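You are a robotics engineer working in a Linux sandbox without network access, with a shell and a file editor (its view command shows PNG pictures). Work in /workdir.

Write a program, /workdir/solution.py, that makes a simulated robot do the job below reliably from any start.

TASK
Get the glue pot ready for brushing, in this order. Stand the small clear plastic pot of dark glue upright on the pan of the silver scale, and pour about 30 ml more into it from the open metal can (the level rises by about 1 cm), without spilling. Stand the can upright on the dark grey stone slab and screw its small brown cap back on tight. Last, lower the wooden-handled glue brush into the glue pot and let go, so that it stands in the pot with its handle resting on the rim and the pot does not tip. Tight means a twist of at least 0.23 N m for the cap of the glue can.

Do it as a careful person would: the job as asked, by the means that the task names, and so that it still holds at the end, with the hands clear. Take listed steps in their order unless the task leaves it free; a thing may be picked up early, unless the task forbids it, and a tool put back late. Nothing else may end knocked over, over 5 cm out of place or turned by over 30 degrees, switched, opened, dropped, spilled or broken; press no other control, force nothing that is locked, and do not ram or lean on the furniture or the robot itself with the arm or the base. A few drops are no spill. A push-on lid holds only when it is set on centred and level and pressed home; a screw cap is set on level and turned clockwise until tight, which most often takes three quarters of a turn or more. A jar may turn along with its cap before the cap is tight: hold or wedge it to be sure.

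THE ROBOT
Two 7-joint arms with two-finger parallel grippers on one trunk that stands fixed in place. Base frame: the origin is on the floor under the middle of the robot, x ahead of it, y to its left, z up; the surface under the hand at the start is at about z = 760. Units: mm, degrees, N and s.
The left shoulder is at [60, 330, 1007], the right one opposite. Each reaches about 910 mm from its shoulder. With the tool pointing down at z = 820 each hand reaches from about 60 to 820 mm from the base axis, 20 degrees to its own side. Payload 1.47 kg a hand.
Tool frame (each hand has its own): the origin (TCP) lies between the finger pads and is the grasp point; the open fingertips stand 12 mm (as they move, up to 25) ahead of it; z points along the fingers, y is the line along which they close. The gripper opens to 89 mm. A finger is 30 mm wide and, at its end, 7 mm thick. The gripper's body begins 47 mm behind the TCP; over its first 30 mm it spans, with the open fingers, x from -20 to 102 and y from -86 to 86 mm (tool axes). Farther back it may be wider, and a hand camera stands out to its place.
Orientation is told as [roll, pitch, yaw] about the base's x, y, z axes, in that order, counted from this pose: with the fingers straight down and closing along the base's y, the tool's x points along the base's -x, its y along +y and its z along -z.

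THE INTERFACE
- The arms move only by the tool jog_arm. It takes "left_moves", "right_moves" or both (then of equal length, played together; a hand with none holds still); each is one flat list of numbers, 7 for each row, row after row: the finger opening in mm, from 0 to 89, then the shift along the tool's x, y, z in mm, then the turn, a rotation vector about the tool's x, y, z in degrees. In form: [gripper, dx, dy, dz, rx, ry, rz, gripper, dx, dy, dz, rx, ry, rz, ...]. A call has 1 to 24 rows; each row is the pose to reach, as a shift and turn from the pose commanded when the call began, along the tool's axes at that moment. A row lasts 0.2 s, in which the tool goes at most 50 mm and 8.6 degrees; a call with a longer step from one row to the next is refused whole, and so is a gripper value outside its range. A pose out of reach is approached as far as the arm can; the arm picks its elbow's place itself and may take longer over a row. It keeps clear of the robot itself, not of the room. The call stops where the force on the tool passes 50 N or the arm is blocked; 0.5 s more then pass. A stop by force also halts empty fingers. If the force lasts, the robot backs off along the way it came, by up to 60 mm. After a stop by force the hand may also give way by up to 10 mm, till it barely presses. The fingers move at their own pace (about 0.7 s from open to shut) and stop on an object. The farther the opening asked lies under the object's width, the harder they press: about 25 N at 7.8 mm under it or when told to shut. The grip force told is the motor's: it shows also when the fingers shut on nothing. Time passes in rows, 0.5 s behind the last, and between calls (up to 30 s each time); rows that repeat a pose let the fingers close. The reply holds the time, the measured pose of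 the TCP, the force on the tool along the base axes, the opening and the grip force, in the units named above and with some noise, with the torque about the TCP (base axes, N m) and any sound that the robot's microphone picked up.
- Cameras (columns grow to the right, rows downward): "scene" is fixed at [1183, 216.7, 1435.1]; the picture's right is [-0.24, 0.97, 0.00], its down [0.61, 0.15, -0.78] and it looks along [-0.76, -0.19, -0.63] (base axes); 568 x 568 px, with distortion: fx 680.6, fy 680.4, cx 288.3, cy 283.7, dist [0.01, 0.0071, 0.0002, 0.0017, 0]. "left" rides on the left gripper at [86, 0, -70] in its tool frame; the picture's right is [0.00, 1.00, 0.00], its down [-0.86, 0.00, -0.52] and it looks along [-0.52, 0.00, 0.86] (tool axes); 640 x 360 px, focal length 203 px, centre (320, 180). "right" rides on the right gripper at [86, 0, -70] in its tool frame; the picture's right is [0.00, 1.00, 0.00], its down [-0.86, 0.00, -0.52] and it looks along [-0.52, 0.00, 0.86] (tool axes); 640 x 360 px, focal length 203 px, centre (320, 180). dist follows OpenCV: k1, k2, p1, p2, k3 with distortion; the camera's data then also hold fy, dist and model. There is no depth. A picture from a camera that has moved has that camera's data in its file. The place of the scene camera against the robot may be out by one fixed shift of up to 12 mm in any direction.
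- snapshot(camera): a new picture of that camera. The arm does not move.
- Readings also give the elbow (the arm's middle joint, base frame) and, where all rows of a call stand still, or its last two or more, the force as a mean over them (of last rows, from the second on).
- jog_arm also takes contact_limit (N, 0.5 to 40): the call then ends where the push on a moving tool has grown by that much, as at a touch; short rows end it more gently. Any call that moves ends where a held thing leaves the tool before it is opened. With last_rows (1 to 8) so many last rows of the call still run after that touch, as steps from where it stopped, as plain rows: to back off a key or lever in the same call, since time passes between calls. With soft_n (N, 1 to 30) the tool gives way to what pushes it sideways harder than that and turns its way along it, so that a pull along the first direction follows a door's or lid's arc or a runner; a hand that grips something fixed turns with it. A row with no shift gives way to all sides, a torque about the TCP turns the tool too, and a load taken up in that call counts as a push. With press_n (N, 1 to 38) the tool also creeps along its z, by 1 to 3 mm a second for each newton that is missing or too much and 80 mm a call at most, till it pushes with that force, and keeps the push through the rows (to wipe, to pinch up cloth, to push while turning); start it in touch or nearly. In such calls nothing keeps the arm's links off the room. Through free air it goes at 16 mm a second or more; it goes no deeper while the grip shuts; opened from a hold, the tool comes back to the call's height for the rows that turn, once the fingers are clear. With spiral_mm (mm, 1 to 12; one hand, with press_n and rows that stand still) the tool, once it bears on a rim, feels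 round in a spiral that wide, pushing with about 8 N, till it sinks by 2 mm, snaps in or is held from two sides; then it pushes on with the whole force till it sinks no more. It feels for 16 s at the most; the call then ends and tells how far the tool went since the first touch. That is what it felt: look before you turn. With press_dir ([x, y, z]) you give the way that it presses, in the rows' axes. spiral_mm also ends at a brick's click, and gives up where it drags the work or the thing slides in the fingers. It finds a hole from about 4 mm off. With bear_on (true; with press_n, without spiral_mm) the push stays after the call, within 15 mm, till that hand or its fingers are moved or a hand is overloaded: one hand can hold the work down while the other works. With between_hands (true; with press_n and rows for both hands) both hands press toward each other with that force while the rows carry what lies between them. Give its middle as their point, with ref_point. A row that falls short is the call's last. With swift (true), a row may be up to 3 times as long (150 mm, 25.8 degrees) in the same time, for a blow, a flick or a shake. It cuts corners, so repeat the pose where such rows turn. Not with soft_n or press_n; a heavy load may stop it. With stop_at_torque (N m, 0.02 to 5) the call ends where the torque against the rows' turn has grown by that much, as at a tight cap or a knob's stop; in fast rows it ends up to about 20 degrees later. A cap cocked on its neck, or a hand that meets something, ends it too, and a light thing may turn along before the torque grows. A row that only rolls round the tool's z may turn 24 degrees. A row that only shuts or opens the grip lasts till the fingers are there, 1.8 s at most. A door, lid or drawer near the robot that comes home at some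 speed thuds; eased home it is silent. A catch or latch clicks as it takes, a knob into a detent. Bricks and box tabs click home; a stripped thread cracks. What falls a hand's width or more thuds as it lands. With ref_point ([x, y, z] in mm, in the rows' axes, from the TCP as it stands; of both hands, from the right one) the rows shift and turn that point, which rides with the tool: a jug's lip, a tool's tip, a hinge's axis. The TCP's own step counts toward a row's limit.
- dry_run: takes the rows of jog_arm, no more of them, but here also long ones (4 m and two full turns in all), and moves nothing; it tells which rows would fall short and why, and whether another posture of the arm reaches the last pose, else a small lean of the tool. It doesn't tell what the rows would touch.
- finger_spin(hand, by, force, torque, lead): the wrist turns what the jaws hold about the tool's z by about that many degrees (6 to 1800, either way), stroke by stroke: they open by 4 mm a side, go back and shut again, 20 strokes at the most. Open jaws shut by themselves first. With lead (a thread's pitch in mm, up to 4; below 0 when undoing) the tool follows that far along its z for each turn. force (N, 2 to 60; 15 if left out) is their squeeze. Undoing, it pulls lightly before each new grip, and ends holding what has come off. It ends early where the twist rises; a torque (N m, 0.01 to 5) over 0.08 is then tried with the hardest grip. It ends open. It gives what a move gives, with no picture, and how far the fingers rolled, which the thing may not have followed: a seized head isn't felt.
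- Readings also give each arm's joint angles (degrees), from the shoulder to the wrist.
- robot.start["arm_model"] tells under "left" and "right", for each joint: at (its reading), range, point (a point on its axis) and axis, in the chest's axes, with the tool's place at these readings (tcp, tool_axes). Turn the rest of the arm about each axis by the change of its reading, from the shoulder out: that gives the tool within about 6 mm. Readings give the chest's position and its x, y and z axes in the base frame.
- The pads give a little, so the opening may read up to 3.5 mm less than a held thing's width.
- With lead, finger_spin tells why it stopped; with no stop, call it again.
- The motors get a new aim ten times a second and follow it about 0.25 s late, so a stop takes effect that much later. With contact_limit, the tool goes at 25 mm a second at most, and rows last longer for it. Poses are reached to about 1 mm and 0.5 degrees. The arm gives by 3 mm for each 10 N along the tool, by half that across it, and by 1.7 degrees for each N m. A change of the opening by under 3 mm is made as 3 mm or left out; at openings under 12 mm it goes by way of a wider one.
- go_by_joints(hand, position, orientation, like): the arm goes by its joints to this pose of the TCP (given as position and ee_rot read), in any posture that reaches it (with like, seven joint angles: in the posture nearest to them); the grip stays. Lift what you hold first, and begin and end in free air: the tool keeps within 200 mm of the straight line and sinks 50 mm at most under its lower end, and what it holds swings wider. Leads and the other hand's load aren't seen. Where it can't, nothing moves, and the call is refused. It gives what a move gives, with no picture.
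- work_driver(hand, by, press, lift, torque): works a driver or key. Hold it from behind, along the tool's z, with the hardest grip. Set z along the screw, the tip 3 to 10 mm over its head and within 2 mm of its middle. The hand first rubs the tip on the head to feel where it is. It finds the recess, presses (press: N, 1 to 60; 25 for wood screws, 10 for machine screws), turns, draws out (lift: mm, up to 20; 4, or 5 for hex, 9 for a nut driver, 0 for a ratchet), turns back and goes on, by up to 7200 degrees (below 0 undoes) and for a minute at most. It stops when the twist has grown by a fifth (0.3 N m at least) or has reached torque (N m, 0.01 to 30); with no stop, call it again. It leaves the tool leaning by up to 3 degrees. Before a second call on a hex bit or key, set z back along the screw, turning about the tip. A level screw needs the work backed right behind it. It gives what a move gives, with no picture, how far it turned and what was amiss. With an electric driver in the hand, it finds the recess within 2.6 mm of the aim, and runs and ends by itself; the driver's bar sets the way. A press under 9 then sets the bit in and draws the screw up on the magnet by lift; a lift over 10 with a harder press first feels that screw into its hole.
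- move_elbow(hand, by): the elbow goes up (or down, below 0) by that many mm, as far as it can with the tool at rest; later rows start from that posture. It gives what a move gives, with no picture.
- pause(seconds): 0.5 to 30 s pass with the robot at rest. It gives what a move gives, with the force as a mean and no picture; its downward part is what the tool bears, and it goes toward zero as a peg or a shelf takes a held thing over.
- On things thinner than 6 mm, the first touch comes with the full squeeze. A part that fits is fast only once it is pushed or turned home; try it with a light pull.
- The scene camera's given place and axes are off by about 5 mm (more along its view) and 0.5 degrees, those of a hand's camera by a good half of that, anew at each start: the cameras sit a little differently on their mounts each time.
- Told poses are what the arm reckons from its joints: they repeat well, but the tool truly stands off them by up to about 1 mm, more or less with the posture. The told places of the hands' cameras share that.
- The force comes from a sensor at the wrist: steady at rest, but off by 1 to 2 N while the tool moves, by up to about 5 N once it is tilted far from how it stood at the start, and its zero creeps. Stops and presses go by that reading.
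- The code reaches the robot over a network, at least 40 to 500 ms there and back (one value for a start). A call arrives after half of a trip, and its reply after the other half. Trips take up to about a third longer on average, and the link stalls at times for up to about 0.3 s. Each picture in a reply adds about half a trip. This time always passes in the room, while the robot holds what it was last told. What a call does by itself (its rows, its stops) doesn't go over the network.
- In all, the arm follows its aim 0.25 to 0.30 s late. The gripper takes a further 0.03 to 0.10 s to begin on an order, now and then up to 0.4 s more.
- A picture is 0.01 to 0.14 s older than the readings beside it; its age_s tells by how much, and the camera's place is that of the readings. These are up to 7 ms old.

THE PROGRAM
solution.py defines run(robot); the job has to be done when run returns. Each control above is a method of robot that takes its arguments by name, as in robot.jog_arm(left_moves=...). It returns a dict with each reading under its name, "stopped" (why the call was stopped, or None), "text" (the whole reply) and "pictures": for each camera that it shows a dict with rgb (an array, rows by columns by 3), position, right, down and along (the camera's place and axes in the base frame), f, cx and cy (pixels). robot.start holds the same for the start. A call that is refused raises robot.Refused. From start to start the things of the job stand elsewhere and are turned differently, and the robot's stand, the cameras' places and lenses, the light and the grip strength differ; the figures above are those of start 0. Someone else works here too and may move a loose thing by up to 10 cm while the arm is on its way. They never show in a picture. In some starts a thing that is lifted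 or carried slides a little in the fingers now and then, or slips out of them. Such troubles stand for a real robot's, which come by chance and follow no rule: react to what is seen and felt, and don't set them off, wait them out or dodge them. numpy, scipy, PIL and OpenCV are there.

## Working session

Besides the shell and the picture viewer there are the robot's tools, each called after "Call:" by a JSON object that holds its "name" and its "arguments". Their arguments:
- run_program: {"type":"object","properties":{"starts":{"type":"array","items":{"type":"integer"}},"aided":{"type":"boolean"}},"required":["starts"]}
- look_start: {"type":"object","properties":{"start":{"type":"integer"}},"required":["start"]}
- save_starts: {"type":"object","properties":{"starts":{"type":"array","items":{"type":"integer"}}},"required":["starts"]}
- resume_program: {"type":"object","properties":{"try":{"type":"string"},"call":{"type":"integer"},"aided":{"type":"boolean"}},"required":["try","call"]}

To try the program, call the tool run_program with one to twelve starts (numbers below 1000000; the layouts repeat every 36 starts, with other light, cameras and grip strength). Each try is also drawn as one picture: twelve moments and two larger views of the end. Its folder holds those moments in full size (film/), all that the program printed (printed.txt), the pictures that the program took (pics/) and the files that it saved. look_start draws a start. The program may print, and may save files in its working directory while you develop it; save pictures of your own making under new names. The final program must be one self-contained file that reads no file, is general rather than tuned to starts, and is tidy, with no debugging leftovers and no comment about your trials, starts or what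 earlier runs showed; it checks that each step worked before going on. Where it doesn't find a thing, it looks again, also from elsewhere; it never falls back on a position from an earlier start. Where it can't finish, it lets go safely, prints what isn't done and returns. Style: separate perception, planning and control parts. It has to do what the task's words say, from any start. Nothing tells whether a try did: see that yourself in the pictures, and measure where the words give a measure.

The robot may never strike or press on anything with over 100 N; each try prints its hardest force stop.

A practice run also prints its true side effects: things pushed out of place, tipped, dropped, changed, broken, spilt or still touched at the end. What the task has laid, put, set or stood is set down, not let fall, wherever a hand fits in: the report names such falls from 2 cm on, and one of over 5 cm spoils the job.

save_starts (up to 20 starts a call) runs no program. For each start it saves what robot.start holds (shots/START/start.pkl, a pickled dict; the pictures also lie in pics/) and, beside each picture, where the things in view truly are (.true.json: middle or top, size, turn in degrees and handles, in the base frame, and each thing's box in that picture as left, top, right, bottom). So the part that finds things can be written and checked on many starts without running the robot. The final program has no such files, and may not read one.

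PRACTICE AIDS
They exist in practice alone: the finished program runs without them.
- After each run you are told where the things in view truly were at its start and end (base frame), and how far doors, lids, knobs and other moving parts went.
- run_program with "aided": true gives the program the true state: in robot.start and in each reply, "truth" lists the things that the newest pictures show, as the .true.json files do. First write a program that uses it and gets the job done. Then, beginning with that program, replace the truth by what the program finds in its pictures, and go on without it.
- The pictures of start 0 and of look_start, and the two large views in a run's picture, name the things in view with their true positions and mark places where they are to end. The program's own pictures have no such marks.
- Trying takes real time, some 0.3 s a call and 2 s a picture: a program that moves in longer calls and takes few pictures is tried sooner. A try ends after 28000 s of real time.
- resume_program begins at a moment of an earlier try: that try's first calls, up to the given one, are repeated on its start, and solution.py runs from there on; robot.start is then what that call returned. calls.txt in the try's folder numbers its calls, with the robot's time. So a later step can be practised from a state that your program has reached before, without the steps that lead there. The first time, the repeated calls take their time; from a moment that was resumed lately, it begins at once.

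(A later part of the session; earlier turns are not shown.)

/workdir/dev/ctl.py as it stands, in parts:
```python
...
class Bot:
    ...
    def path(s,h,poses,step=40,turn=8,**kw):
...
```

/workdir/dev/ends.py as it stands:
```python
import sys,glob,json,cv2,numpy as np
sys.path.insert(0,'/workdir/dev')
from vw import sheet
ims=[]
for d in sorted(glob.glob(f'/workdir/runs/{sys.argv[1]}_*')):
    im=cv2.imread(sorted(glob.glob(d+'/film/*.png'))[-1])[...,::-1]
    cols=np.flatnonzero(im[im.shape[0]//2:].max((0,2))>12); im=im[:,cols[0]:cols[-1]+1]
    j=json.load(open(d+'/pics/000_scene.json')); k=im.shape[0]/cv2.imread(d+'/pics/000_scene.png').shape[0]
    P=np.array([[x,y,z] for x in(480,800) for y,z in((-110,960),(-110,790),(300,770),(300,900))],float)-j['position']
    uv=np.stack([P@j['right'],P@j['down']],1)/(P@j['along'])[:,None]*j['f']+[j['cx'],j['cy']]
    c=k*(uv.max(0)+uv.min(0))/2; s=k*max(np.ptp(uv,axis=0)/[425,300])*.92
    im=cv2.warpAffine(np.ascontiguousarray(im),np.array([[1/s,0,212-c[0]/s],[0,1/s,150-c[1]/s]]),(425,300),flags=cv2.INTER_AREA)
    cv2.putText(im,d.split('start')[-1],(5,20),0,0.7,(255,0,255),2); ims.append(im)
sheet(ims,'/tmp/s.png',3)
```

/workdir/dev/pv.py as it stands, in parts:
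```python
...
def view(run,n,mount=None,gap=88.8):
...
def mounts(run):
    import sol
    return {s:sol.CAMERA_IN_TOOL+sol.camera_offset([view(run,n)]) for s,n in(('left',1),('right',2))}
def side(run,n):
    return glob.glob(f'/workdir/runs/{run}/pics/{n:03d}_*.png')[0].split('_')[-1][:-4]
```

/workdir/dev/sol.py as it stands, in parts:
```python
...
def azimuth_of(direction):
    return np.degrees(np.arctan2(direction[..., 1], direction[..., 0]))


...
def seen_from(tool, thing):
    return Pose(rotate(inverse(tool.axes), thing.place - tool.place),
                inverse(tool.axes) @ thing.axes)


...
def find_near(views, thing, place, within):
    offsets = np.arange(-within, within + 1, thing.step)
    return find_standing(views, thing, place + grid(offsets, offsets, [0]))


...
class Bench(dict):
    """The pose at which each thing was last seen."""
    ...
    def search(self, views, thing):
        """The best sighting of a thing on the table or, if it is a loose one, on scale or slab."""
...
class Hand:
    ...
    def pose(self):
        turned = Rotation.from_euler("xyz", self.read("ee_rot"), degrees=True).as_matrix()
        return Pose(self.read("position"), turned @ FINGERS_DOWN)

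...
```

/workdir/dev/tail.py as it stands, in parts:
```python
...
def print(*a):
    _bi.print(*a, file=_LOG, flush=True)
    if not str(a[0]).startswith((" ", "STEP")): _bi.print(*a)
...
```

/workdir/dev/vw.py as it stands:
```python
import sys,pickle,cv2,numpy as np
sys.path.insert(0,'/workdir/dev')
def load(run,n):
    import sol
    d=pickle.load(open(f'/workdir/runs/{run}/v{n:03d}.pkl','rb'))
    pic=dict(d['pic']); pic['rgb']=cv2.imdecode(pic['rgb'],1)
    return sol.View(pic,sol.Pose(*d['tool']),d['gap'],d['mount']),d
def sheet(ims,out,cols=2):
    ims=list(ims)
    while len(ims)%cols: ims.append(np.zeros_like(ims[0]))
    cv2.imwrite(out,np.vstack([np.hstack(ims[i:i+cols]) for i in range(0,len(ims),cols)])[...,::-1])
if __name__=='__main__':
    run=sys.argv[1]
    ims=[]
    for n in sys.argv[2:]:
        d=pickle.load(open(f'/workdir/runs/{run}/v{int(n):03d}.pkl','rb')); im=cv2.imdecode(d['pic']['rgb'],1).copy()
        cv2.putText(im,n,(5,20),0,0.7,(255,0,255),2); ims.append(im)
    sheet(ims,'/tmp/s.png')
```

View /tmp/s.png

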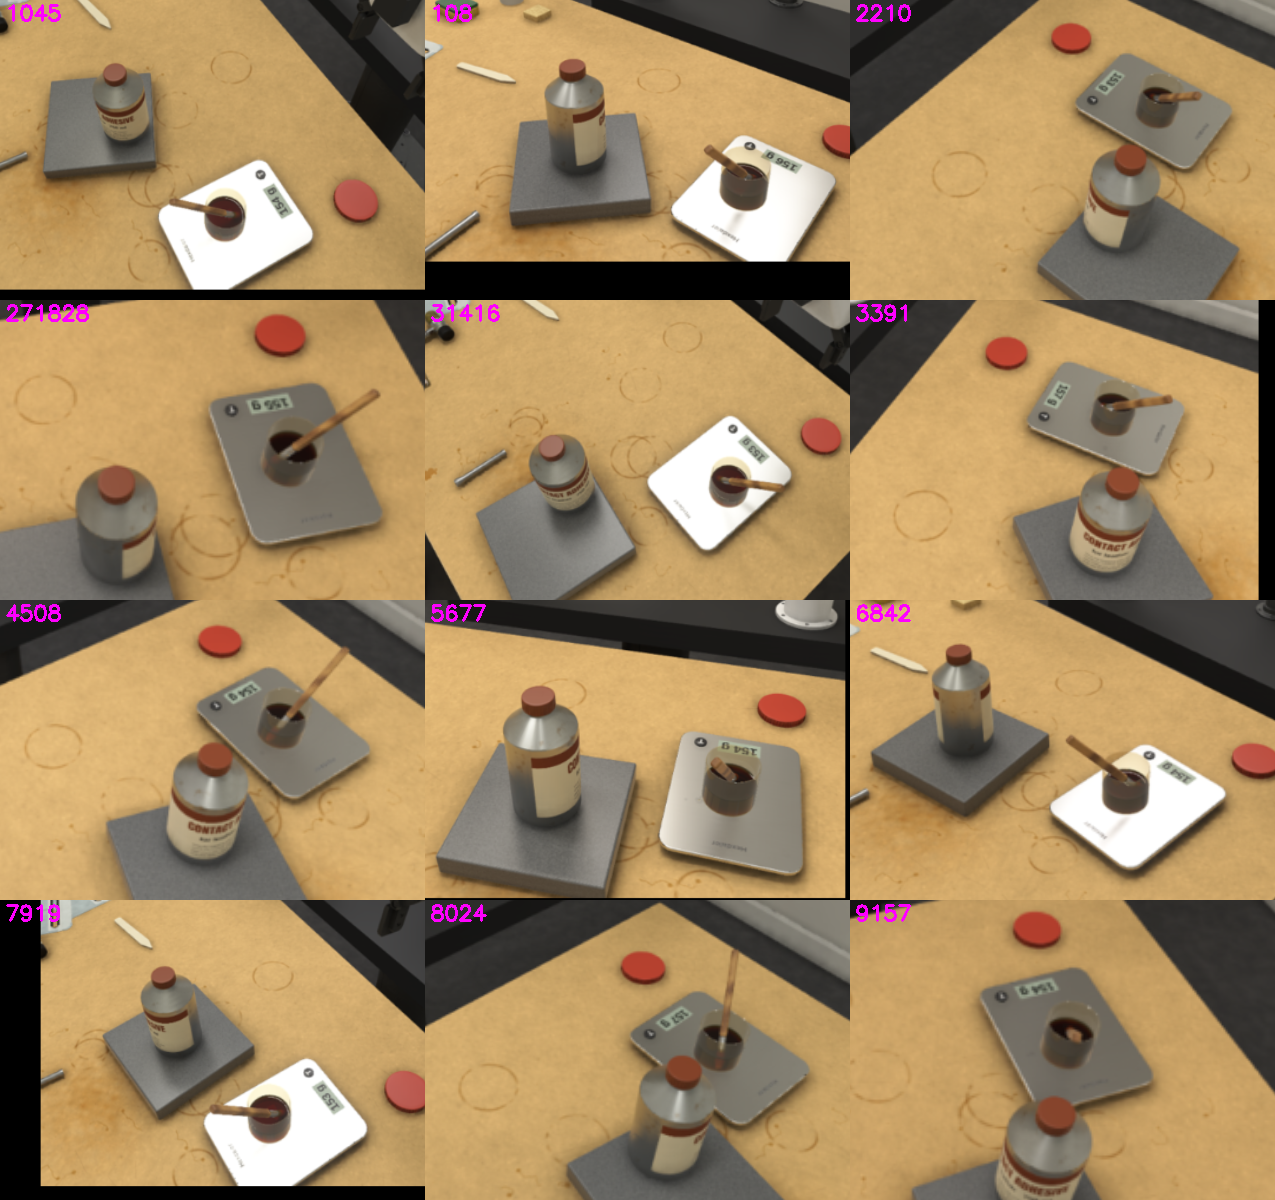

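Call:
{"name": "run_program", "arguments": {"starts": [132,121,120,127,140,130,138,168,109,114,143,126]}}

```text
start 132: the program ran to its end; ended at 429 s after 249 calls; force stops 0; side effects: none; picture: runs/033_start132/film.png
truly, at the start (base frame, mm): glue pot middle [359.0, 122.0, 791.0], turned 135.0 degrees; glue scale pan top [568.0, 220.0, 778.0], turned -90.0 degrees; refill can of glue middle [500.0, -33.0, 843.0], turned 162.0 degrees; granite slab top [829.0, 113.0, 789.0], turned 173.0 degrees; glue brush middle [495.0, -230.0, 765.0], turned 90.0 degrees; glue pot top [359.0, 122.0, 764.0], turned 135.0 degrees; cap of the glue can middle [380.0, -230.0, 767.0], turned 90.0 degrees; glue scale tare button middle [464.0, 165.0, 779.0], slid to -0.0 (shut 0.0, open 2.0); lid of the glue pot middle [340.0, 280.0, 766.0], turned 90.0 degrees; glue scale middle [550.0, 220.0, 769.0], turned -90.0 degrees
truly, at the end (base frame, mm): glue pot middle [560.0, 207.0, 809.0], turned 133.0 degrees; glue scale pan top [568.0, 220.0, 778.0], turned -90.0 degrees; refill can of glue middle [763.0, 72.0, 873.0], turned 157.0 degrees; granite slab top [829.0, 113.0, 789.0], turned 173.0 degrees; glue brush middle [558.0, 236.0, 848.0], turned 94.0 degrees; glue pot top [560.0, 207.0, 782.0], turned 133.0 degrees; nozzle cap of the new glue bottle middle [320.0, -600.0, 898.0], turned 90.0 degrees; crepe rubber block middle [340.0, -480.0, 769.0], turned 90.0 degrees; glue scale tare button middle [464.0, 165.0, 779.0], slid to -0.0 (shut 0.0, open 2.0); cap of the glue can middle [763.0, 72.0, 951.0], turned -82.0 degrees; glue scale middle [550.0, 220.0, 769.0], turned -90.0 degrees; new glue bottle middle [320.0, -600.0, 819.0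], turned 90.0 degrees; lid of the glue pot middle [340.0, 280.0, 766.0], turned 90.0 degrees; blunt bone folder middle [580.0, -370.0, 763.0], turned 102.0 degrees
truly, parts that move: glue scale tare button slides from 0 (shut) to 2 (open) mm: -0 at the start, -0 to -0 on the way, -0 at the end
Setback: the can has moved in the fingers.
Setback: the can has moved in the fingers.
Done: the pot has had 29 ml of glue.

start 121: the program ran to its end; ended at 427 s after 251 calls; force stops 0; side effects: none; picture: runs/033_start121/film.png
truly, at the start (base frame, mm): glue pot middle [410.0, 35.0, 791.0], turned 7.0 degrees; glue scale pan top [618.0, 170.0, 778.0], turned -90.0 degrees; refill can of glue middle [512.0, -67.0, 843.0], turned 8.0 degrees; granite slab top [859.0, -1.0, 789.0], turned 92.0 degrees; glue brush middle [545.0, -280.0, 765.0], turned 90.0 degrees; glue pot top [410.0, 35.0, 764.0], turned 7.0 degrees; lid of the glue pot middle [390.0, 230.0, 766.0], turned 90.0 degrees; glue scale tare button middle [514.0, 115.0, 779.0], slid to -0.0 (shut 0.0, open 2.0); glue scale middle [600.0, 170.0, 769.0], turned -90.0 degrees; cap of the glue can middle [430.0, -280.0, 767.0], turned 90.0 degrees
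truly, at the end (base frame, mm): glue pot middle [613.0, 157.0, 809.0], turned 11.0 degrees; glue scale pan top [618.0, 170.0, 778.0], turned -90.0 degrees; refill can of glue middle [808.0, 25.0, 873.0], turned 27.0 degrees; granite slab top [859.0, -1.0, 789.0], turned 92.0 degrees; glue brush middle [641.0, 150.0, 848.0], turned 166.0 degrees; glue pot top [613.0, 157.0, 782.0], turned 11.0 degrees; nozzle cap of the new glue bottle middle [370.0, -650.0, 898.0], turned 90.0 degrees; lid of the glue pot middle [390.0, 230.0, 766.0], turned 90.0 degrees; crepe rubber block middle [390.0, -530.0, 769.0], turned 90.0 degrees; glue scale tare button middle [514.0, 115.0, 779.0], slid to -0.0 (shut 0.0, open 2.0); glue scale middle [600.0, 170.0, 769.0], turned -90.0 degrees; new glue bottle middle [370.0, -650.0, 819.0], turned 90.0 degrees; cap of the glue can middle [808.0, 25.0, 951.0], turned -92.0 degrees
truly, parts that move: glue scale tare button slides from 0 (shut) to 2 (open) mm: -0 at the start, -0 to -0 on the way, -0 at the end
Setback: the brush has left the fingers.
Done: the pot has had 30 ml of glue.

start 120: the program ran to its end; ended at 346 s after 213 calls; force stops 0; side effects: none; picture: runs/033_start120/film.png
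truly, at the start (base frame, mm): glue pot middle [443.0, 23.0, 791.0], turned -98.0 degrees; glue scale pan top [568.0, 220.0, 778.0], turned -90.0 degrees; refill can of glue middle [474.0, -116.0, 843.0], turned 173.0 degrees; granite slab top [848.0, 78.0, 789.0], turned 11.0 degrees; glue brush middle [495.0, -230.0, 765.0], turned 90.0 degrees; glue pot top [443.0, 23.0, 764.0], turned -98.0 degrees; glue scale tare button middle [464.0, 165.0, 779.0], slid to -0.0 (shut 0.0, open 2.0); cap of the glue can middle [380.0, -230.0, 767.0], turned 90.0 degrees; lid of the glue pot middle [340.0, 280.0, 766.0], turned 90.0 degrees; glue scale middle [550.0, 220.0, 769.0], turned -90.0 degrees
truly, at the end (base frame, mm): glue pot middle [561.0, 210.0, 809.0], turned -76.0 degrees; glue scale pan top [568.0, 220.0, 778.0], turned -90.0 degrees; refill can of glue middle [794.0, 52.0, 873.0], turned 174.0 degrees; granite slab top [848.0, 78.0, 789.0], turned 11.0 degrees; glue brush middle [539.0, 229.0, 848.0], turned 143.0 degrees; glue pot top [561.0, 210.0, 782.0], turned -76.0 degrees; nozzle cap of the new glue bottle middle [320.0, -600.0, 898.0], turned 90.0 degrees; crepe rubber block middle [340.0, -480.0, 769.0], turned 90.0 degrees; glue scale tare button middle [464.0, 165.0, 779.0], slid to -0.0 (shut 0.0, open 2.0); glue scale middle [550.0, 220.0, 769.0], turned -90.0 degrees; new glue bottle middle [320.0, -600.0, 819.0], turned 90.0 degrees; lid of the glue pot middle [340.0, 280.0, 766.0], turned 90.0 degrees; blunt bone folder middle [580.0, -371.0, 763.0], turned 102.0 degrees; cap of the glue can middle [794.0, 52.0, 951.0], turned -141.0 degrees
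truly, parts that move: glue scale tare button slides from 0 (shut) to 2 (open) mm: -0 at the start, -0 to -0 on the way, -0 at the end
Done: the pot has had 30 ml of glue.

start 127: the program ran to its end; ended at 478 s after 298 calls; force stops 0; side effects: none; picture: runs/033_start127/film.png
truly, at the start (base frame, mm): glue pot middle [482.0, 17.0, 791.0], turned 71.0 degrees; glue scale pan top [668.0, 220.0, 778.0], turned -90.0 degrees; refill can of glue middle [569.0, -112.0, 843.0], turned -36.0 degrees; granite slab top [908.0, 77.0, 789.0], turned -9.0 degrees; glue brush middle [595.0, -230.0, 765.0], turned 90.0 degrees; glue pot top [482.0, 17.0, 764.0], turned 71.0 degrees; lid of the glue pot middle [440.0, 280.0, 766.0], turned 90.0 degrees; cap of the glue can middle [480.0, -230.0, 767.0], turned 90.0 degrees; glue scale tare button middle [564.0, 165.0, 779.0], slid to -0.0 (shut 0.0, open 2.0)
truly, at the end (base frame, mm): glue pot middle [657.0, 210.0, 809.0], turned 105.0 degrees; glue scale pan top [668.0, 220.0, 778.0], turned -90.0 degrees; refill can of glue middle [843.0, 40.0, 873.0], turned -12.0 degrees; granite slab top [908.0, 77.0, 789.0], turned -9.0 degrees; glue brush middle [653.0, 240.0, 847.0], turned 7.0 degrees; glue pot top [657.0, 210.0, 782.0], turned 105.0 degrees; nozzle cap of the new glue bottle middle [420.0, -600.0, 898.0], turned 90.0 degrees; crepe rubber block middle [440.0, -480.0, 769.0], turned 90.0 degrees; lid of the glue pot middle [440.0, 280.0, 766.0], turned 90.0 degrees; glue scale tare button middle [564.0, 165.0, 779.0], slid to -0.0 (shut 0.0, open 2.0); new glue bottle middle [420.0, -600.0, 819.0], turned 90.0 degrees; glue scale middle [650.0, 220.0, 769.0], turned -90.0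 degrees
truly, parts that move: glue scale tare button slides from 0 (shut) to 2 (open) mm: -0 at the start, -0 to -0 on the way, -0 at the end
Setback: the brush has left the fingers.
Setback: the fingers have missed the brush.
Done: the pot has had 29 ml of glue.

start 140: the program ran to its end; ended at 344 s after 219 calls; force stops 0; side effects: none; picture: runs/033_start140/film.png
truly, at the start (base frame, mm): glue pot middle [566.0, 81.0, 791.0], turned 85.0 degrees; glue scale pan top [718.0, 220.0, 778.0], turned -90.0 degrees; refill can of glue middle [589.0, -49.0, 843.0], turned 145.0 degrees; granite slab top [823.0, -3.0, 789.0], turned 172.0 degrees; glue brush middle [645.0, -230.0, 765.0], turned 90.0 degrees; glue pot top [566.0, 81.0, 764.0], turned 85.0 degrees; cap of the glue can middle [530.0, -230.0, 767.0], turned 90.0 degrees; lid of the glue pot middle [490.0, 280.0, 766.0], turned 90.0 degrees
truly, at the end (base frame, mm): glue pot middle [714.0, 203.0, 809.0], turned 69.0 degrees; refill can of glue middle [779.0, 13.0, 873.0], turned 158.0 degrees; granite slab top [823.0, -3.0, 789.0], turned 172.0 degrees; glue brush middle [742.0, 194.0, 847.0], turned 68.0 degrees; glue pot top [714.0, 203.0, 782.0], turned 69.0 degrees; nozzle cap of the new glue bottle middle [470.0, -600.0, 898.0], turned 90.0 degrees; lid of the glue pot middle [490.0, 280.0, 766.0], turned 90.0 degrees; crepe rubber block middle [490.0, -480.0, 769.0], turned 90.0 degrees; new glue bottle middle [470.0, -600.0, 819.0], turned 90.0 degrees; glue scale tare button middle [614.0, 165.0, 779.0], slid to -0.0 (shut 0.0, open 2.0); cap of the glue can middle [779.0, 13.0, 951.0], turned -126.0 degrees; glue scale middle [700.0, 220.0, 769.0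], turned -90.0 degrees
truly, parts that move: glue scale tare button slides from 0 (shut) to 2 (open) mm: -0 at the start, -0 to -0 on the way, -0 at the end
Done: the pot has had 28 ml of glue.

start 130: the program ran to its end; ended at 380 s after 202 calls; force stops 0; side effects: none; picture: runs/033_start130/film.png
truly, at the start (base frame, mm): glue pot middle [423.0, 56.0, 791.0], turned 146.0 degrees; glue scale pan top [618.0, 220.0, 778.0], turned -90.0 degrees; refill can of glue middle [496.0, -71.0, 843.0], turned -105.0 degrees; granite slab top [699.0, -14.0, 789.0], turned -156.0 degrees; glue brush middle [545.0, -230.0, 765.0], turned 90.0 degrees; glue pot top [423.0, 56.0, 764.0], turned 146.0 degrees; cap of the glue can middle [430.0, -230.0, 767.0], turned 90.0 degrees; glue scale tare button middle [514.0, 165.0, 779.0], slid to -0.0 (shut 0.0, open 2.0); lid of the glue pot middle [390.0, 280.0, 766.0], turned 90.0 degrees; blunt bone folder middle [630.0, -370.0, 763.0], turned 102.0 degrees; glue scale middle [600.0, 220.0, 769.0], turned -90.0 degrees; crepe rubber block middle [390.0, -480.0, 769.0], turned 90.0 degrees; nozzle cap of the new glue bottle middle [370.0, -600.0, 898.0], turned 90.0 degrees
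truly, at the end (base frame, mm): glue pot middle [616.0, 208.0, 809.0], turned 145.0 degrees; glue scale pan top [618.0, 220.0, 778.0], turned -90.0 degrees; refill can of glue middle [695.0, -11.0, 873.0], turned -111.0 degrees; glue brush middle [643.0, 202.0, 849.0], turned 108.0 degrees; glue pot top [616.0, 208.0, 782.0], turned 145.0 degrees; nozzle cap of the new glue bottle middle [370.0, -600.0, 898.0], turned 90.0 degrees; crepe rubber block middle [390.0, -480.0, 769.0], turned 90.0 degrees; glue scale tare button middle [514.0, 165.0, 779.0], slid to -0.0 (shut 0.0, open 2.0); cap of the glue can middle [695.0, -11.0, 951.0], turned -130.0 degrees; lid of the glue pot middle [390.0, 280.0, 766.0], turned 90.0 degrees; new glue bottle middle [370.0, -600.0, 819.0], turned 90.0 degrees; glue scale middle [600.0, 220.0, 769.0], turned -90.0 degrees; blunt bone folder middle [630.0, -370.0, 763.0], turned 102.0 degrees
truly, parts that move: glue scale tare button slides from 0 (shut) to 2 (open) mm: -0 at the start, -0 to -0 on the way, -0 at the end
Done: the pot has had 30 ml of glue.

start 138: the program ran to its end; ended at 362 s after 212 calls; force stops 0; side effects: none; picture: runs/033_start138/film.png
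truly, at the start (base frame, mm): glue pot middle [413.0, 148.0, 791.0], turned 67.0 degrees; glue scale pan top [618.0, 220.0, 778.0], turned -90.0 degrees; refill can of glue middle [488.0, -45.0, 843.0], turned -88.0 degrees; granite slab top [712.0, -19.0, 789.0], turned -136.0 degrees; glue brush middle [545.0, -230.0, 765.0], turned 90.0 degrees; glue pot top [413.0, 148.0, 764.0], turned 67.0 degrees; lid of the glue pot middle [390.0, 280.0, 766.0], turned 90.0 degrees; cap of the glue can middle [430.0, -230.0, 767.0], turned 90.0 degrees; glue scale tare button middle [514.0, 165.0, 779.0], slid to -0.0 (shut 0.0, open 2.0); glue scale middle [600.0, 220.0, 769.0], turned -90.0 degrees
truly, at the end (base frame, mm): glue pot middle [608.0, 208.0, 809.0], turned 68.0 degrees; glue scale pan top [618.0, 220.0, 778.0], turned -90.0 degrees; refill can of glue middle [704.0, -17.0, 873.0], turned -95.0 degrees; glue brush middle [609.0, 236.0, 848.0], turned 120.0 degrees; glue pot top [608.0, 208.0, 782.0], turned 68.0 degrees; nozzle cap of the new glue bottle middle [370.0, -600.0, 898.0], turned 90.0 degrees; crepe rubber block middle [390.0, -480.0, 769.0], turned 90.0 degrees; glue scale tare button middle [514.0, 165.0, 779.0], slid to -0.0 (shut 0.0, open 2.0); lid of the glue pot middle [390.0, 280.0, 766.0], turned 90.0 degrees; new glue bottle middle [370.0, -600.0, 819.0], turned 90.0 degrees; cap of the glue can middle [704.0, -17.0, 951.0], turned -146.0 degrees; glue scale middle [600.0, 220.0, 769.0], turned -90.0 degrees; blunt bone folder middle [630.0, -371.0, 763.0], turned 102.0 degrees
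truly, parts that move: glue scale tare button slides from 0 (shut) to 2 (open) mm: -0 at the start, -0 to -0 on the way, -0 at the end
Done: the pot has had 30 ml of glue.

start 168: the program ran to its end; ended at 337 s after 211 calls; force stops 0; side effects: none; picture: runs/033_start168/film.png
truly, at the start (base frame, mm): glue pot middle [359.0, 122.0, 791.0], turned 135.0 degrees; glue scale pan top [568.0, 220.0, 778.0], turned -90.0 degrees; refill can of glue middle [500.0, -33.0, 843.0], turned 162.0 degrees; granite slab top [829.0, 113.0, 789.0], turned 173.0 degrees; glue brush middle [495.0, -230.0, 765.0], turned 90.0 degrees; glue pot top [359.0, 122.0, 764.0], turned 135.0 degrees; glue scale tare button middle [464.0, 165.0, 779.0], slid to -0.0 (shut 0.0, open 2.0); lid of the glue pot middle [340.0, 280.0, 766.0], turned 90.0 degrees; cap of the glue can middle [380.0, -230.0, 767.0], turned 90.0 degrees; glue scale middle [550.0, 220.0, 769.0], turned -90.0 degrees
truly, at the end (base frame, mm): glue pot middle [560.0, 209.0, 809.0], turned 131.0 degrees; glue scale pan top [568.0, 220.0, 778.0], turned -90.0 degrees; refill can of glue middle [773.0, 73.0, 873.0], turned 159.0 degrees; granite slab top [829.0, 113.0, 789.0], turned 173.0 degrees; glue brush middle [541.0, 230.0, 849.0], turned 170.0 degrees; glue pot top [560.0, 209.0, 782.0], turned 131.0 degrees; crepe rubber block middle [340.0, -480.0, 769.0], turned 90.0 degrees; glue scale tare button middle [464.0, 165.0, 779.0], slid to -0.0 (shut 0.0, open 2.0); glue scale middle [550.0, 220.0, 769.0], turned -90.0 degrees; cap of the glue can middle [773.0, 73.0, 951.0], turned -122.0 degrees; lid of the glue pot middle [340.0, 280.0, 766.0], turned 90.0 degrees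; blunt bone folder middle [580.0, -371.0, 763.0], turned 102.0 degrees
truly, parts that move: glue scale tare button slides from 0 (shut) to 2 (open) mm: -0 at the start, -0 to -0 on the way, -0 at the end
Done: the pot has had 30 ml of glue.

start 109: the program ran to its end; ended at 393 s after 208 calls; force stops 0; side effects: none; picture: runs/033_start109/film.png
truly, at the start (base frame, mm): glue pot middle [477.0, 114.0, 791.0], turned 164.0 degrees; glue scale pan top [668.0, 220.0, 778.0], turned -90.0 degrees; refill can of glue middle [559.0, -71.0, 843.0], turned 103.0 degrees; granite slab top [774.0, -73.0, 789.0], turned 158.0 degrees; glue brush middle [595.0, -230.0, 765.0], turned 90.0 degrees; glue pot top [477.0, 114.0, 764.0], turned 164.0 degrees; cap of the glue can middle [480.0, -230.0, 767.0], turned 90.0 degrees; lid of the glue pot middle [440.0, 280.0, 766.0], turned 90.0 degrees; glue scale tare button middle [564.0, 165.0, 779.0], slid to -0.0 (shut 0.0, open 2.0); glue scale middle [650.0, 220.0, 769.0], turned -90.0 degrees; crepe rubber block middle [440.0, -480.0, 769.0], turned 90.0 degrees; blunt bone folder middle [680.0, -370.0, 763.0], turned 102.0 degrees; nozzle cap of the new glue bottle middle [420.0, -600.0, 898.0], turned 90.0 degrees
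truly, at the end (base frame, mm): glue pot middle [659.0, 208.0, 809.0], turned 165.0 degrees; glue scale pan top [668.0, 220.0, 778.0], turned -90.0 degrees; refill can of glue middle [740.0, -36.0, 873.0], turned 95.0 degrees; granite slab top [774.0, -73.0, 789.0], turned 158.0 degrees; glue brush middle [657.0, 237.0, 848.0], turned 114.0 degrees; glue pot top [659.0, 208.0, 782.0], turned 165.0 degrees; nozzle cap of the new glue bottle middle [420.0, -600.0, 898.0], turned 90.0 degrees; crepe rubber block middle [440.0, -480.0, 769.0], turned 90.0 degrees; lid of the glue pot middle [440.0, 280.0, 766.0], turned 90.0 degrees; glue scale tare button middle [564.0, 165.0, 779.0], slid to -0.0 (shut 0.0, open 2.0); new glue bottle middle [420.0, -600.0, 819.0], turned 90.0 degrees; glue scale middle [650.0, 220.0, 769.0], turned -90.0 degrees; cap of the glue can middle [740.0, -36.0, 951.0], turned -139.0 degrees
truly, parts that move: glue scale tare button slides from 0 (shut) to 2 (open) mm: -0 at the start, -0 to -0 on the way, -0 at the end
Done: the pot has had 28 ml of glue.

start 114: the program ran to its end; ended at 437 s after 223 calls; force stops 0; side effects: none; picture: runs/033_start114/film.png
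truly, at the start (base frame, mm): glue pot middle [406.0, 62.0, 791.0], turned -87.0 degrees; glue scale pan top [618.0, 220.0, 778.0], turned -90.0 degrees; refill can of glue middle [520.0, -117.0, 843.0], turned -5.0 degrees; granite slab top [711.0, -23.0, 789.0], turned 113.0 degrees; glue brush middle [545.0, -230.0, 765.0], turned 90.0 degrees; glue pot top [406.0, 62.0, 764.0], turned -87.0 degrees; glue scale tare button middle [514.0, 165.0, 779.0], slid to -0.0 (shut 0.0, open 2.0); cap of the glue can middle [430.0, -230.0, 767.0], turned 90.0 degrees; lid of the glue pot middle [390.0, 280.0, 766.0], turned 90.0 degrees; glue scale middle [600.0, 220.0, 769.0], turned -90.0 degrees
truly, at the end (base frame, mm): glue pot middle [618.0, 209.0, 809.0], turned -84.0 degrees; glue scale pan top [618.0, 220.0, 778.0], turned -90.0 degrees; refill can of glue middle [710.0, -23.0, 873.0], turned 10.0 degrees; granite slab top [711.0, -23.0, 789.0], turned 113.0 degrees; glue brush middle [646.0, 209.0, 848.0], turned 126.0 degrees; glue pot top [618.0, 209.0, 782.0], turned -84.0 degrees; nozzle cap of the new glue bottle middle [370.0, -600.0, 898.0], turned 90.0 degrees; crepe rubber block middle [390.0, -480.0, 769.0], turned 90.0 degrees; glue scale tare button middle [514.0, 165.0, 779.0], slid to -0.0 (shut 0.0, open 2.0); lid of the glue pot middle [390.0, 280.0, 766.0], turned 90.0 degrees; new glue bottle middle [370.0, -600.0, 819.0], turned 90.0 degrees; glue scale middle [600.0, 220.0, 769.0], turned -90.0 degrees; cap of the glue can middle [710.0, -23.0, 951.0], turned -125.0 degrees; blunt bone folder middle [630.0, -371.0, 763.0], turned 102.0 degrees
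truly, parts that move: glue scale tare button slides from 0 (shut) to 2 (open) mm: -0 at the start, -0 to -0 on the way, -0 at the end
Done: the pot has had 30 ml of glue.

start 143: the program ran to its end; ended at 373 s after 220 calls; force stops 0; side effects: none; picture: runs/033_start143/film.png
truly, at the start (base frame, mm): glue pot middle [414.0, 160.0, 791.0], turned 17.0 degrees; glue scale pan top [618.0, 270.0, 778.0], turned -90.0 degrees; refill can of glue middle [467.0, -22.0, 843.0], turned 66.0 degrees; granite slab top [677.0, 34.0, 789.0], turned 97.0 degrees; glue brush middle [545.0, -180.0, 765.0], turned 90.0 degrees; glue pot top [414.0, 160.0, 764.0], turned 17.0 degrees; cap of the glue can middle [430.0, -180.0, 767.0], turned 90.0 degrees; glue scale tare button middle [514.0, 215.0, 779.0], slid to -0.0 (shut 0.0, open 2.0); lid of the glue pot middle [390.0, 330.0, 766.0], turned 90.0 degrees; glue scale middle [600.0, 270.0, 769.0], turned -90.0 degrees; granite slab middle [677.0, 34.0, 775.0], turned 97.0 degrees
truly, at the end (base frame, mm): glue pot middle [616.0, 258.0, 809.0], turned 16.0 degrees; glue scale pan top [618.0, 270.0, 778.0], turned -90.0 degrees; refill can of glue middle [674.0, 37.0, 873.0], turned 67.0 degrees; granite slab top [677.0, 34.0, 789.0], turned 97.0 degrees; glue brush middle [646.0, 258.0, 847.0], turned 87.0 degrees; glue pot top [616.0, 258.0, 782.0], turned 16.0 degrees; nozzle cap of the new glue bottle middle [370.0, -550.0, 898.0], turned 90.0 degrees; cap of the glue can middle [674.0, 37.0, 951.0], turned -105.0 degrees; crepe rubber block middle [390.0, -430.0, 769.0], turned 90.0 degrees; new glue bottle middle [370.0, -550.0, 819.0], turned 90.0 degrees; glue scale tare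 button middle [514.0, 215.0, 779.0], slid to -0.0 (shut 0.0, open 2.0); glue scale middle [600.0, 270.0, 769.0], turned -90.0 degrees; lid of the glue pot middle [390.0, 330.0, 766.0], turned 90.0 degrees; sponge middle [500.0, -600.0, 776.0]; blunt bone folder middle [630.0, -320.0, 763.0], turned 102.0 degrees
truly, parts that move: glue scale tare button slides from 0 (shut) to 2 (open) mm: -0 at the start, -0 to -0 on the way, -0 at the end
Done: the pot has had 32 ml of glue.

start 126: the program ran to its end; ended at 419 s after 276 calls; force stops 0; side effects: none; picture: runs/033_start126/film.png
truly, at the start (base frame, mm): glue pot middle [455.0, 119.0, 791.0], turned 14.0 degrees; glue scale pan top [618.0, 270.0, 778.0], turned -90.0 degrees; refill can of glue middle [475.0, 2.0, 843.0], turned -178.0 degrees; granite slab top [651.0, 39.0, 789.0], turned -100.0 degrees; glue brush middle [545.0, -180.0, 765.0], turned 90.0 degrees; glue pot top [455.0, 119.0, 764.0], turned 14.0 degrees; glue scale tare button middle [514.0, 215.0, 779.0], slid to -0.0 (shut 0.0, open 2.0); cap of the glue can middle [430.0, -180.0, 767.0], turned 90.0 degrees; lid of the glue pot middle [390.0, 330.0, 766.0], turned 90.0 degrees; glue scale middle [600.0, 270.0, 769.0], turned -90.0 degrees; crepe rubber block middle [390.0, -430.0, 769.0], turned 90.0 degrees; blunt bone folder middle [630.0, -320.0, 763.0], turned 102.0 degrees; nozzle cap of the new glue bottle middle [370.0, -550.0, 898.0], turned 90.0 degrees; granite slab middle [651.0, 39.0, 775.0], turned -100.0 degrees
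truly, at the end (base frame, mm): glue pot middle [609.0, 258.0, 809.0], turned 44.0 degrees; glue scale pan top [618.0, 270.0, 778.0], turned -90.0 degrees; refill can of glue middle [649.0, 38.0, 873.0], turned -180.0 degrees; granite slab top [651.0, 39.0, 789.0], turned -100.0 degrees; glue brush middle [589.0, 280.0, 847.0], turned -135.0 degrees; glue pot top [609.0, 258.0, 782.0], turned 44.0 degrees; nozzle cap of the new glue bottle middle [370.0, -550.0, 898.0], turned 90.0 degrees; cap of the glue can middle [649.0, 38.0, 951.0], turned -122.0 degrees; crepe rubber block middle [390.0, -430.0, 769.0], turned 90.0 degrees; new glue bottle middle [370.0, -550.0, 819.0], turned 90.0 degrees; glue scale tare button middle [514.0, 215.0, 779.0], slid to -0.0 (shut 0.0, open 2.0); glue scale middle [600.0, 270.0, 769.0], turned -90.0 degrees; lid of the glue pot middle [390.0, 330.0, 766.0], turned 90.0 degrees; sponge middle [500.0, -600.0, 776.0]; blunt bone folder middle [630.0, -320.0, 763.0], turned 102.0 degrees
truly, parts that move: glue scale tare button slides from 0 (shut) to 2 (open) mm: -0 at the start, -0 to -0 on the way, -0 at the end
Setback: the cap has left the fingers.
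Setback: the brush has left the fingers.
Done: the pot has had 30 ml of glue.
```

```bash
cd /workdir; python dev/ends.py 033; cp /tmp/s.png /tmp/ends.png; ls runs/033_start127/pics | grep png | tail -34 | tr '\n' ' '
```

```text
228_right.png 230_right.png 232_right.png 245_left.png 247_left.png 248_right.png 253_right.png 255_right.png 257_right.png 269_left.png 271_left.png 272_right.png 276_right.png 278_right.png 280_right.png 289_right.png 290_left.png 291_right.png 293_right.png 302_left.png 304_left.png 305_right.png 307_right.png 309_right.png 311_right.png 318_right.png 320_right.png 321_left.png 322_right.png 324_right.png 331_left.png 332_right.png 335_left.png 336_right.png 
```

View /tmp/ends.png

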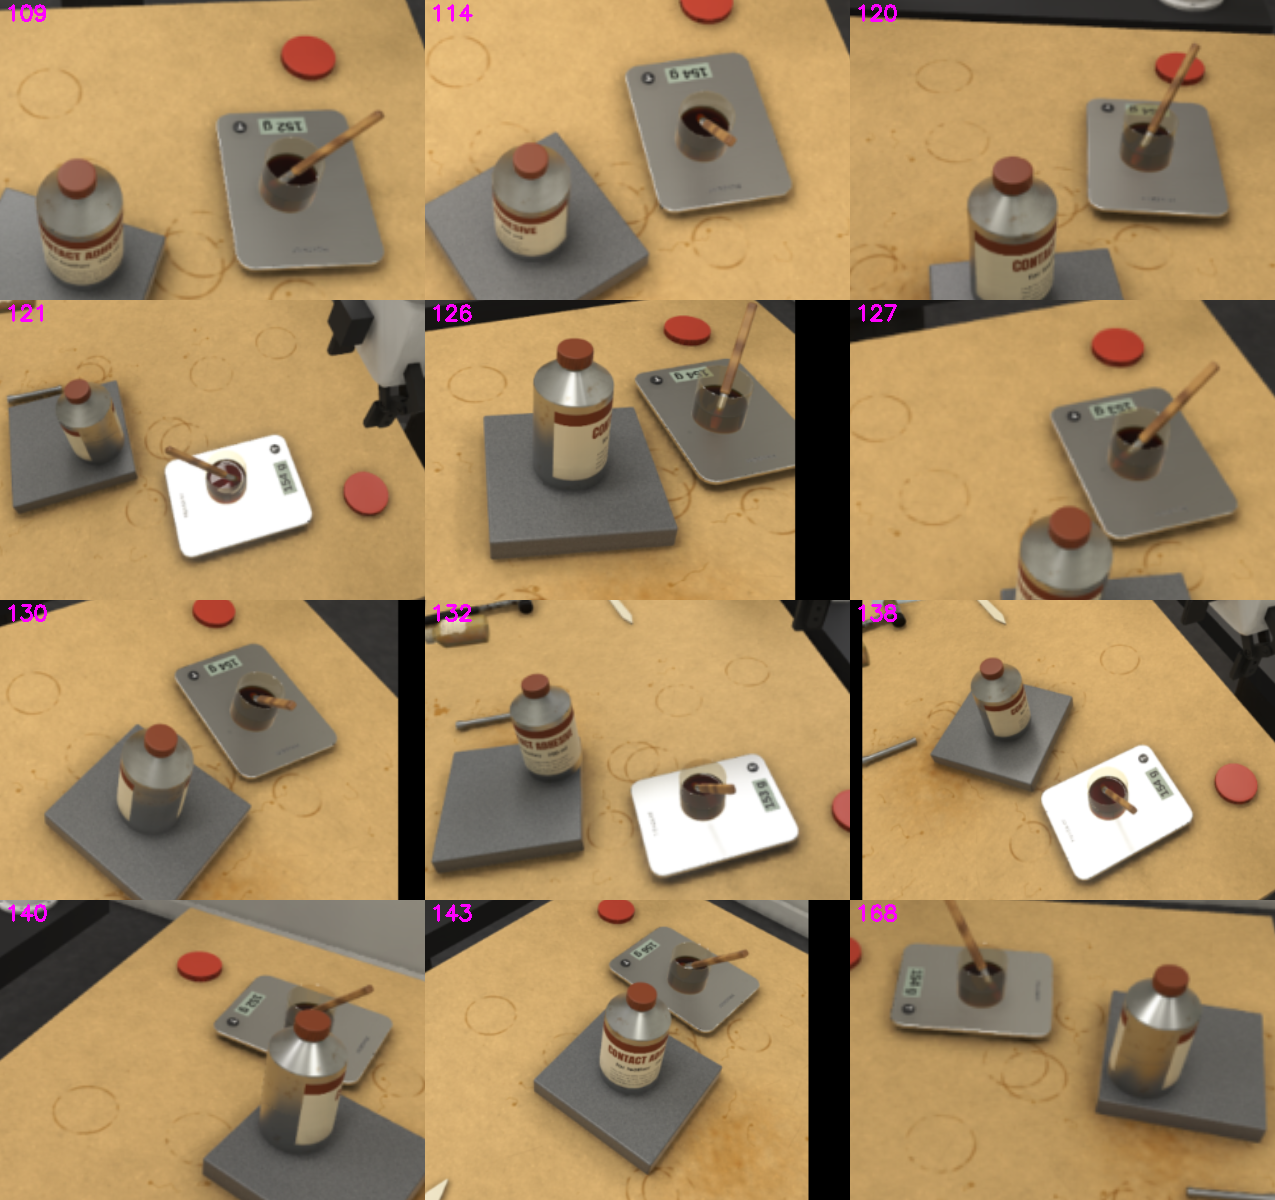

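```bash
cd /workdir; cat runs/033_start127/printed.txt; python dev/pv.py 033_start127 232 257 280 289 293 305 311 324; sed -n 236,270p runs/033_start127/calls.txt | awk '{printf "%s %s %s; ", $1,$2,substr($4,1,3)}'
```

```text
Setback: the brush has left the fingers.
Setback: the fingers have missed the brush.
Done: the pot has had 29 ml of glue.
236 386.0 go_; 237 389.9 go_; 238 391.1 jog; 239 391.2 sna; 240 393.4 jog; 241 393.4 sna; 242 395.1 jog; 243 395.2 sna; 244 396.8 jog; 245 398.8 jog; 246 399.8 jog; 247 401.1 jog; 248 402.1 jog; 249 403.1 jog; 250 406.7 jog; 251 406.8 sna; 252 406.9 sna; 253 407.1 sna; 254 410.3 jog; 255 410.4 sna; 256 411.6 jog; 257 415.2 jog; 258 416.5 jog; 259 417.7 jog; 260 419.5 jog; 261 420.8 jog; 262 426.6 go_; 263 426.7 sna; 264 428.8 go_; 265 428.9 sna; 266 429.0 sna; 267 437.9 go_; 268 437.9 sna; 269 439.2 jog; 270 439.4 sna; 
```

View /tmp/s.png

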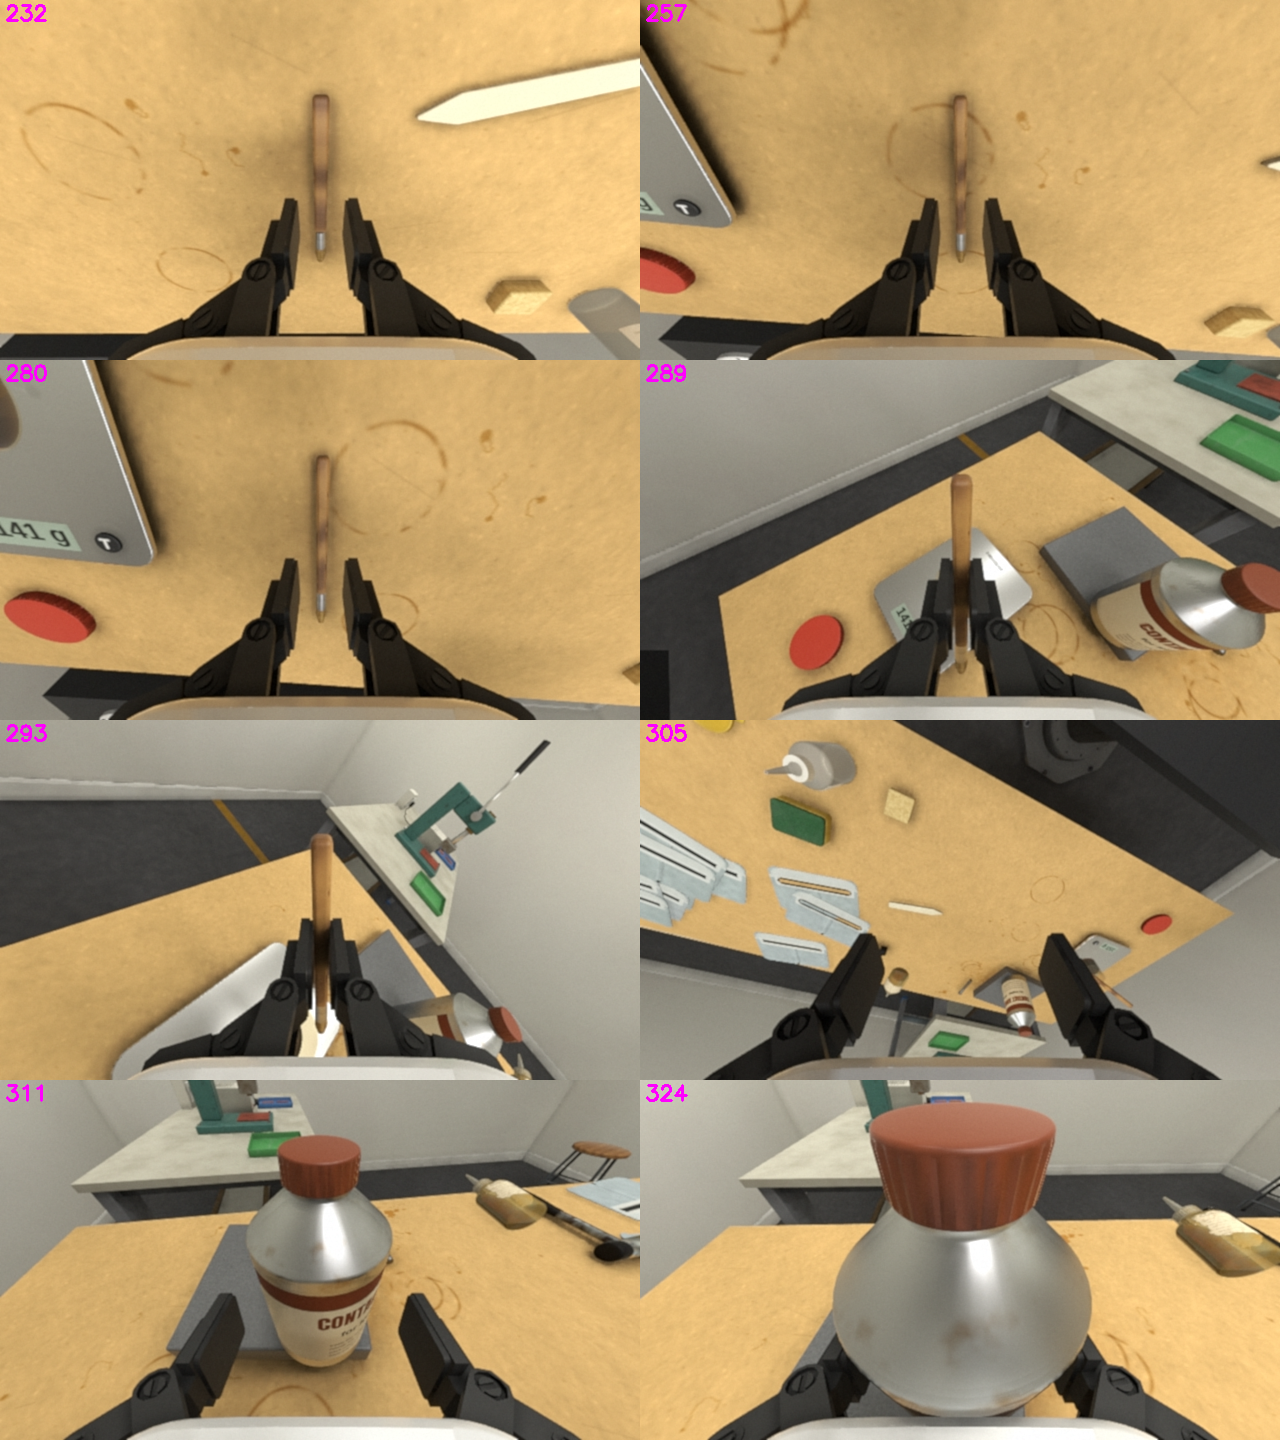

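```bash
cd /workdir; ls runs/033_start127/pics | grep png | sed 's/.png//;s/_left/l/;s/_right/r/' | tr '\n' ' '; python - <<'EOF'
import sys; sys.path.insert(0,'dev')
from pv import *; import sol
np.set_printoptions(precision=1,suppress=True)
run='033_start127'; m=mounts(run); print(m)
V=lambda n:view(run,n,m[side(run,n)])
B=sol.Bench()
for a in [(245,247,248),(269,271,272),(302,304,305),(331,332),(331,332,335,336)]:
    vs=[V(n) for n in a]
    s=B.search(vs,sol.SLAB); c=sol.find_near(vs,sol.CAPPED_CAN,np.array([843,40,790.]),110)
    print(a,'slab',s.pose.place,round(float(sol.azimuth_of(s.pose.axes[:,0]))),round(s.score,2),'can',c.pose.place,round(c.score,2),'local',sol.seen_from(s.pose,c.pose).place)
    for n,v in zip(a,vs):
        s=B.search([v],sol.SLAB); c=sol.find_near([v],sol.CAPPED_CAN,np.array([843,40,790.]),110)
        print('    ',n,v.place,s.pose.place[:2],round(float(sol.azimuth_of(s.pose.axes[:,0]))),round(s.score,2),c.pose.place[:2],round(c.score,2))
for n in (307,309,311):
    c=sol.find_near([V(n)],sol.CAPPED_CAN,np.array([843,40,790.]),48); print(n,c.pose.place,round(c.score,2))
EOF
```

```text
000l 000r 000_scene 001l 002r 003l 004r 008l 009r 011l 014l 016l 025l 026r 027l 037l 038r 043l 044r 049r 051r 053r 061r 063l 064r 074l 075l 076r 082r 083l 084l 085l 088l 089l 090r 092l 093l 094r 097l 098l 099r 101l 102l 103r 114r 115l 116r 120r 128l 129r 133l 134r 140l 145l 147l 149l 159r 161r 163r 170l 171l 215l 216r 220l 221r 228r 230r 232r 245l 247l 248r 253r 255r 257r 269l 271l 272r 276r 278r 280r 289r 290l 291r 293r 302l 304l 305r 307r 309r 311r 318r 320r 321l 322r 324r 331l 332r 335l 336r {'left': array([ 85.7,  -1. , -72.5]), 'right': array([ 83. ,  -0.8, -68.3])}
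(245, 247, 248) slab [896.8  80.  760. ] 80 0.52 can [816.6  34.1 790. ] 0.56 local [-59.2  70.9  30. ]
     245 [ 285.1  419.3 1200.2] [336.3 134.2] 27 0.04 [781.5  68.5] 0.18
     247 [ 385.3  249.8 1219.7] [903.6  77.4] 80 0.68 [917.9  58.4] 0.12
     248 [ 309.2 -409.1 1201.2] [894.7  67.4] 80 0.55 [816.4  34.4] 0.84
(269, 271, 272) slab [899.2  78.3 760. ] 80 0.54 can [817.8  34.6 790. ] 0.56 local [-56.9  72.8  30. ]
     269 [ 285.   420.4 1199.9] [ 871.4 -485.7] 76 0.09 [785.1  65. ] 0.2
     271 [ 385.   249.9 1219.6] [903.4  77.8] 81 0.68 [852.5 155.9] 0.12
     272 [ 309.6 -409.6 1201.6] [894.9  68.4] 80 0.56 [816.8  34.9] 0.84
(302, 304, 305) slab [901.4  77.7 760. ] 79 0.54 can [817.9  36.3 790. ] 0.57 local [-56.1  74.4  30. ]
     302 [ 285.2  420.5 1200.5] [333.7  92.9] 28 0.04 [779.9  68.7] 0.18
     304 [ 385.   249.9 1219.5] [903.9  77.2] 80 0.68 [854.1  72.9] 0.08
     305 [ 309.8 -409.3 1201.4] [895.9  68.1] 80 0.55 [818.4  35.4] 0.85
(331, 332) slab [896.1  78.  760. ] 79 0.63 can [830.5  33.3 790. ] 0.4 local [-56.   56.3  30. ]
     331 [ 384.9  250.  1219.4] [902.5  78. ] 80 0.73 [918.4  54.2] 0.18
     332 [ 309.4 -408.7 1201.9] [894.6  68.7] 82 0.61 [830.5  33.3] 0.81
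(331, 332, 335, 336) slab [900.4  77.2 760. ] 79 0.65 can [841.1  39.3 790. ] 0.74 local [-48.1  51.4  30. ]
     331 [ 384.9  250.  1219.4] [902.5  78. ] 80 0.73 [918.4  54.2] 0.18
     332 [ 309.4 -408.7 1201.9] [894.6  68.7] 82 0.61 [830.5  33.3] 0.81
     335 [ 496.2  178.7 1173.9] [907.   78.5] 80 0.58 [843.   40.4] 0.83
     336 [ 518.6 -234.1 1171.9] [899.8  72.7] 81 0.64 [845.9  42.2] 0.7
307 [831.1  39.1 790. ] 1.0
309 [831.6  38.7 790. ] 0.99
311 [829.6  39.  790. ] 1.0
```

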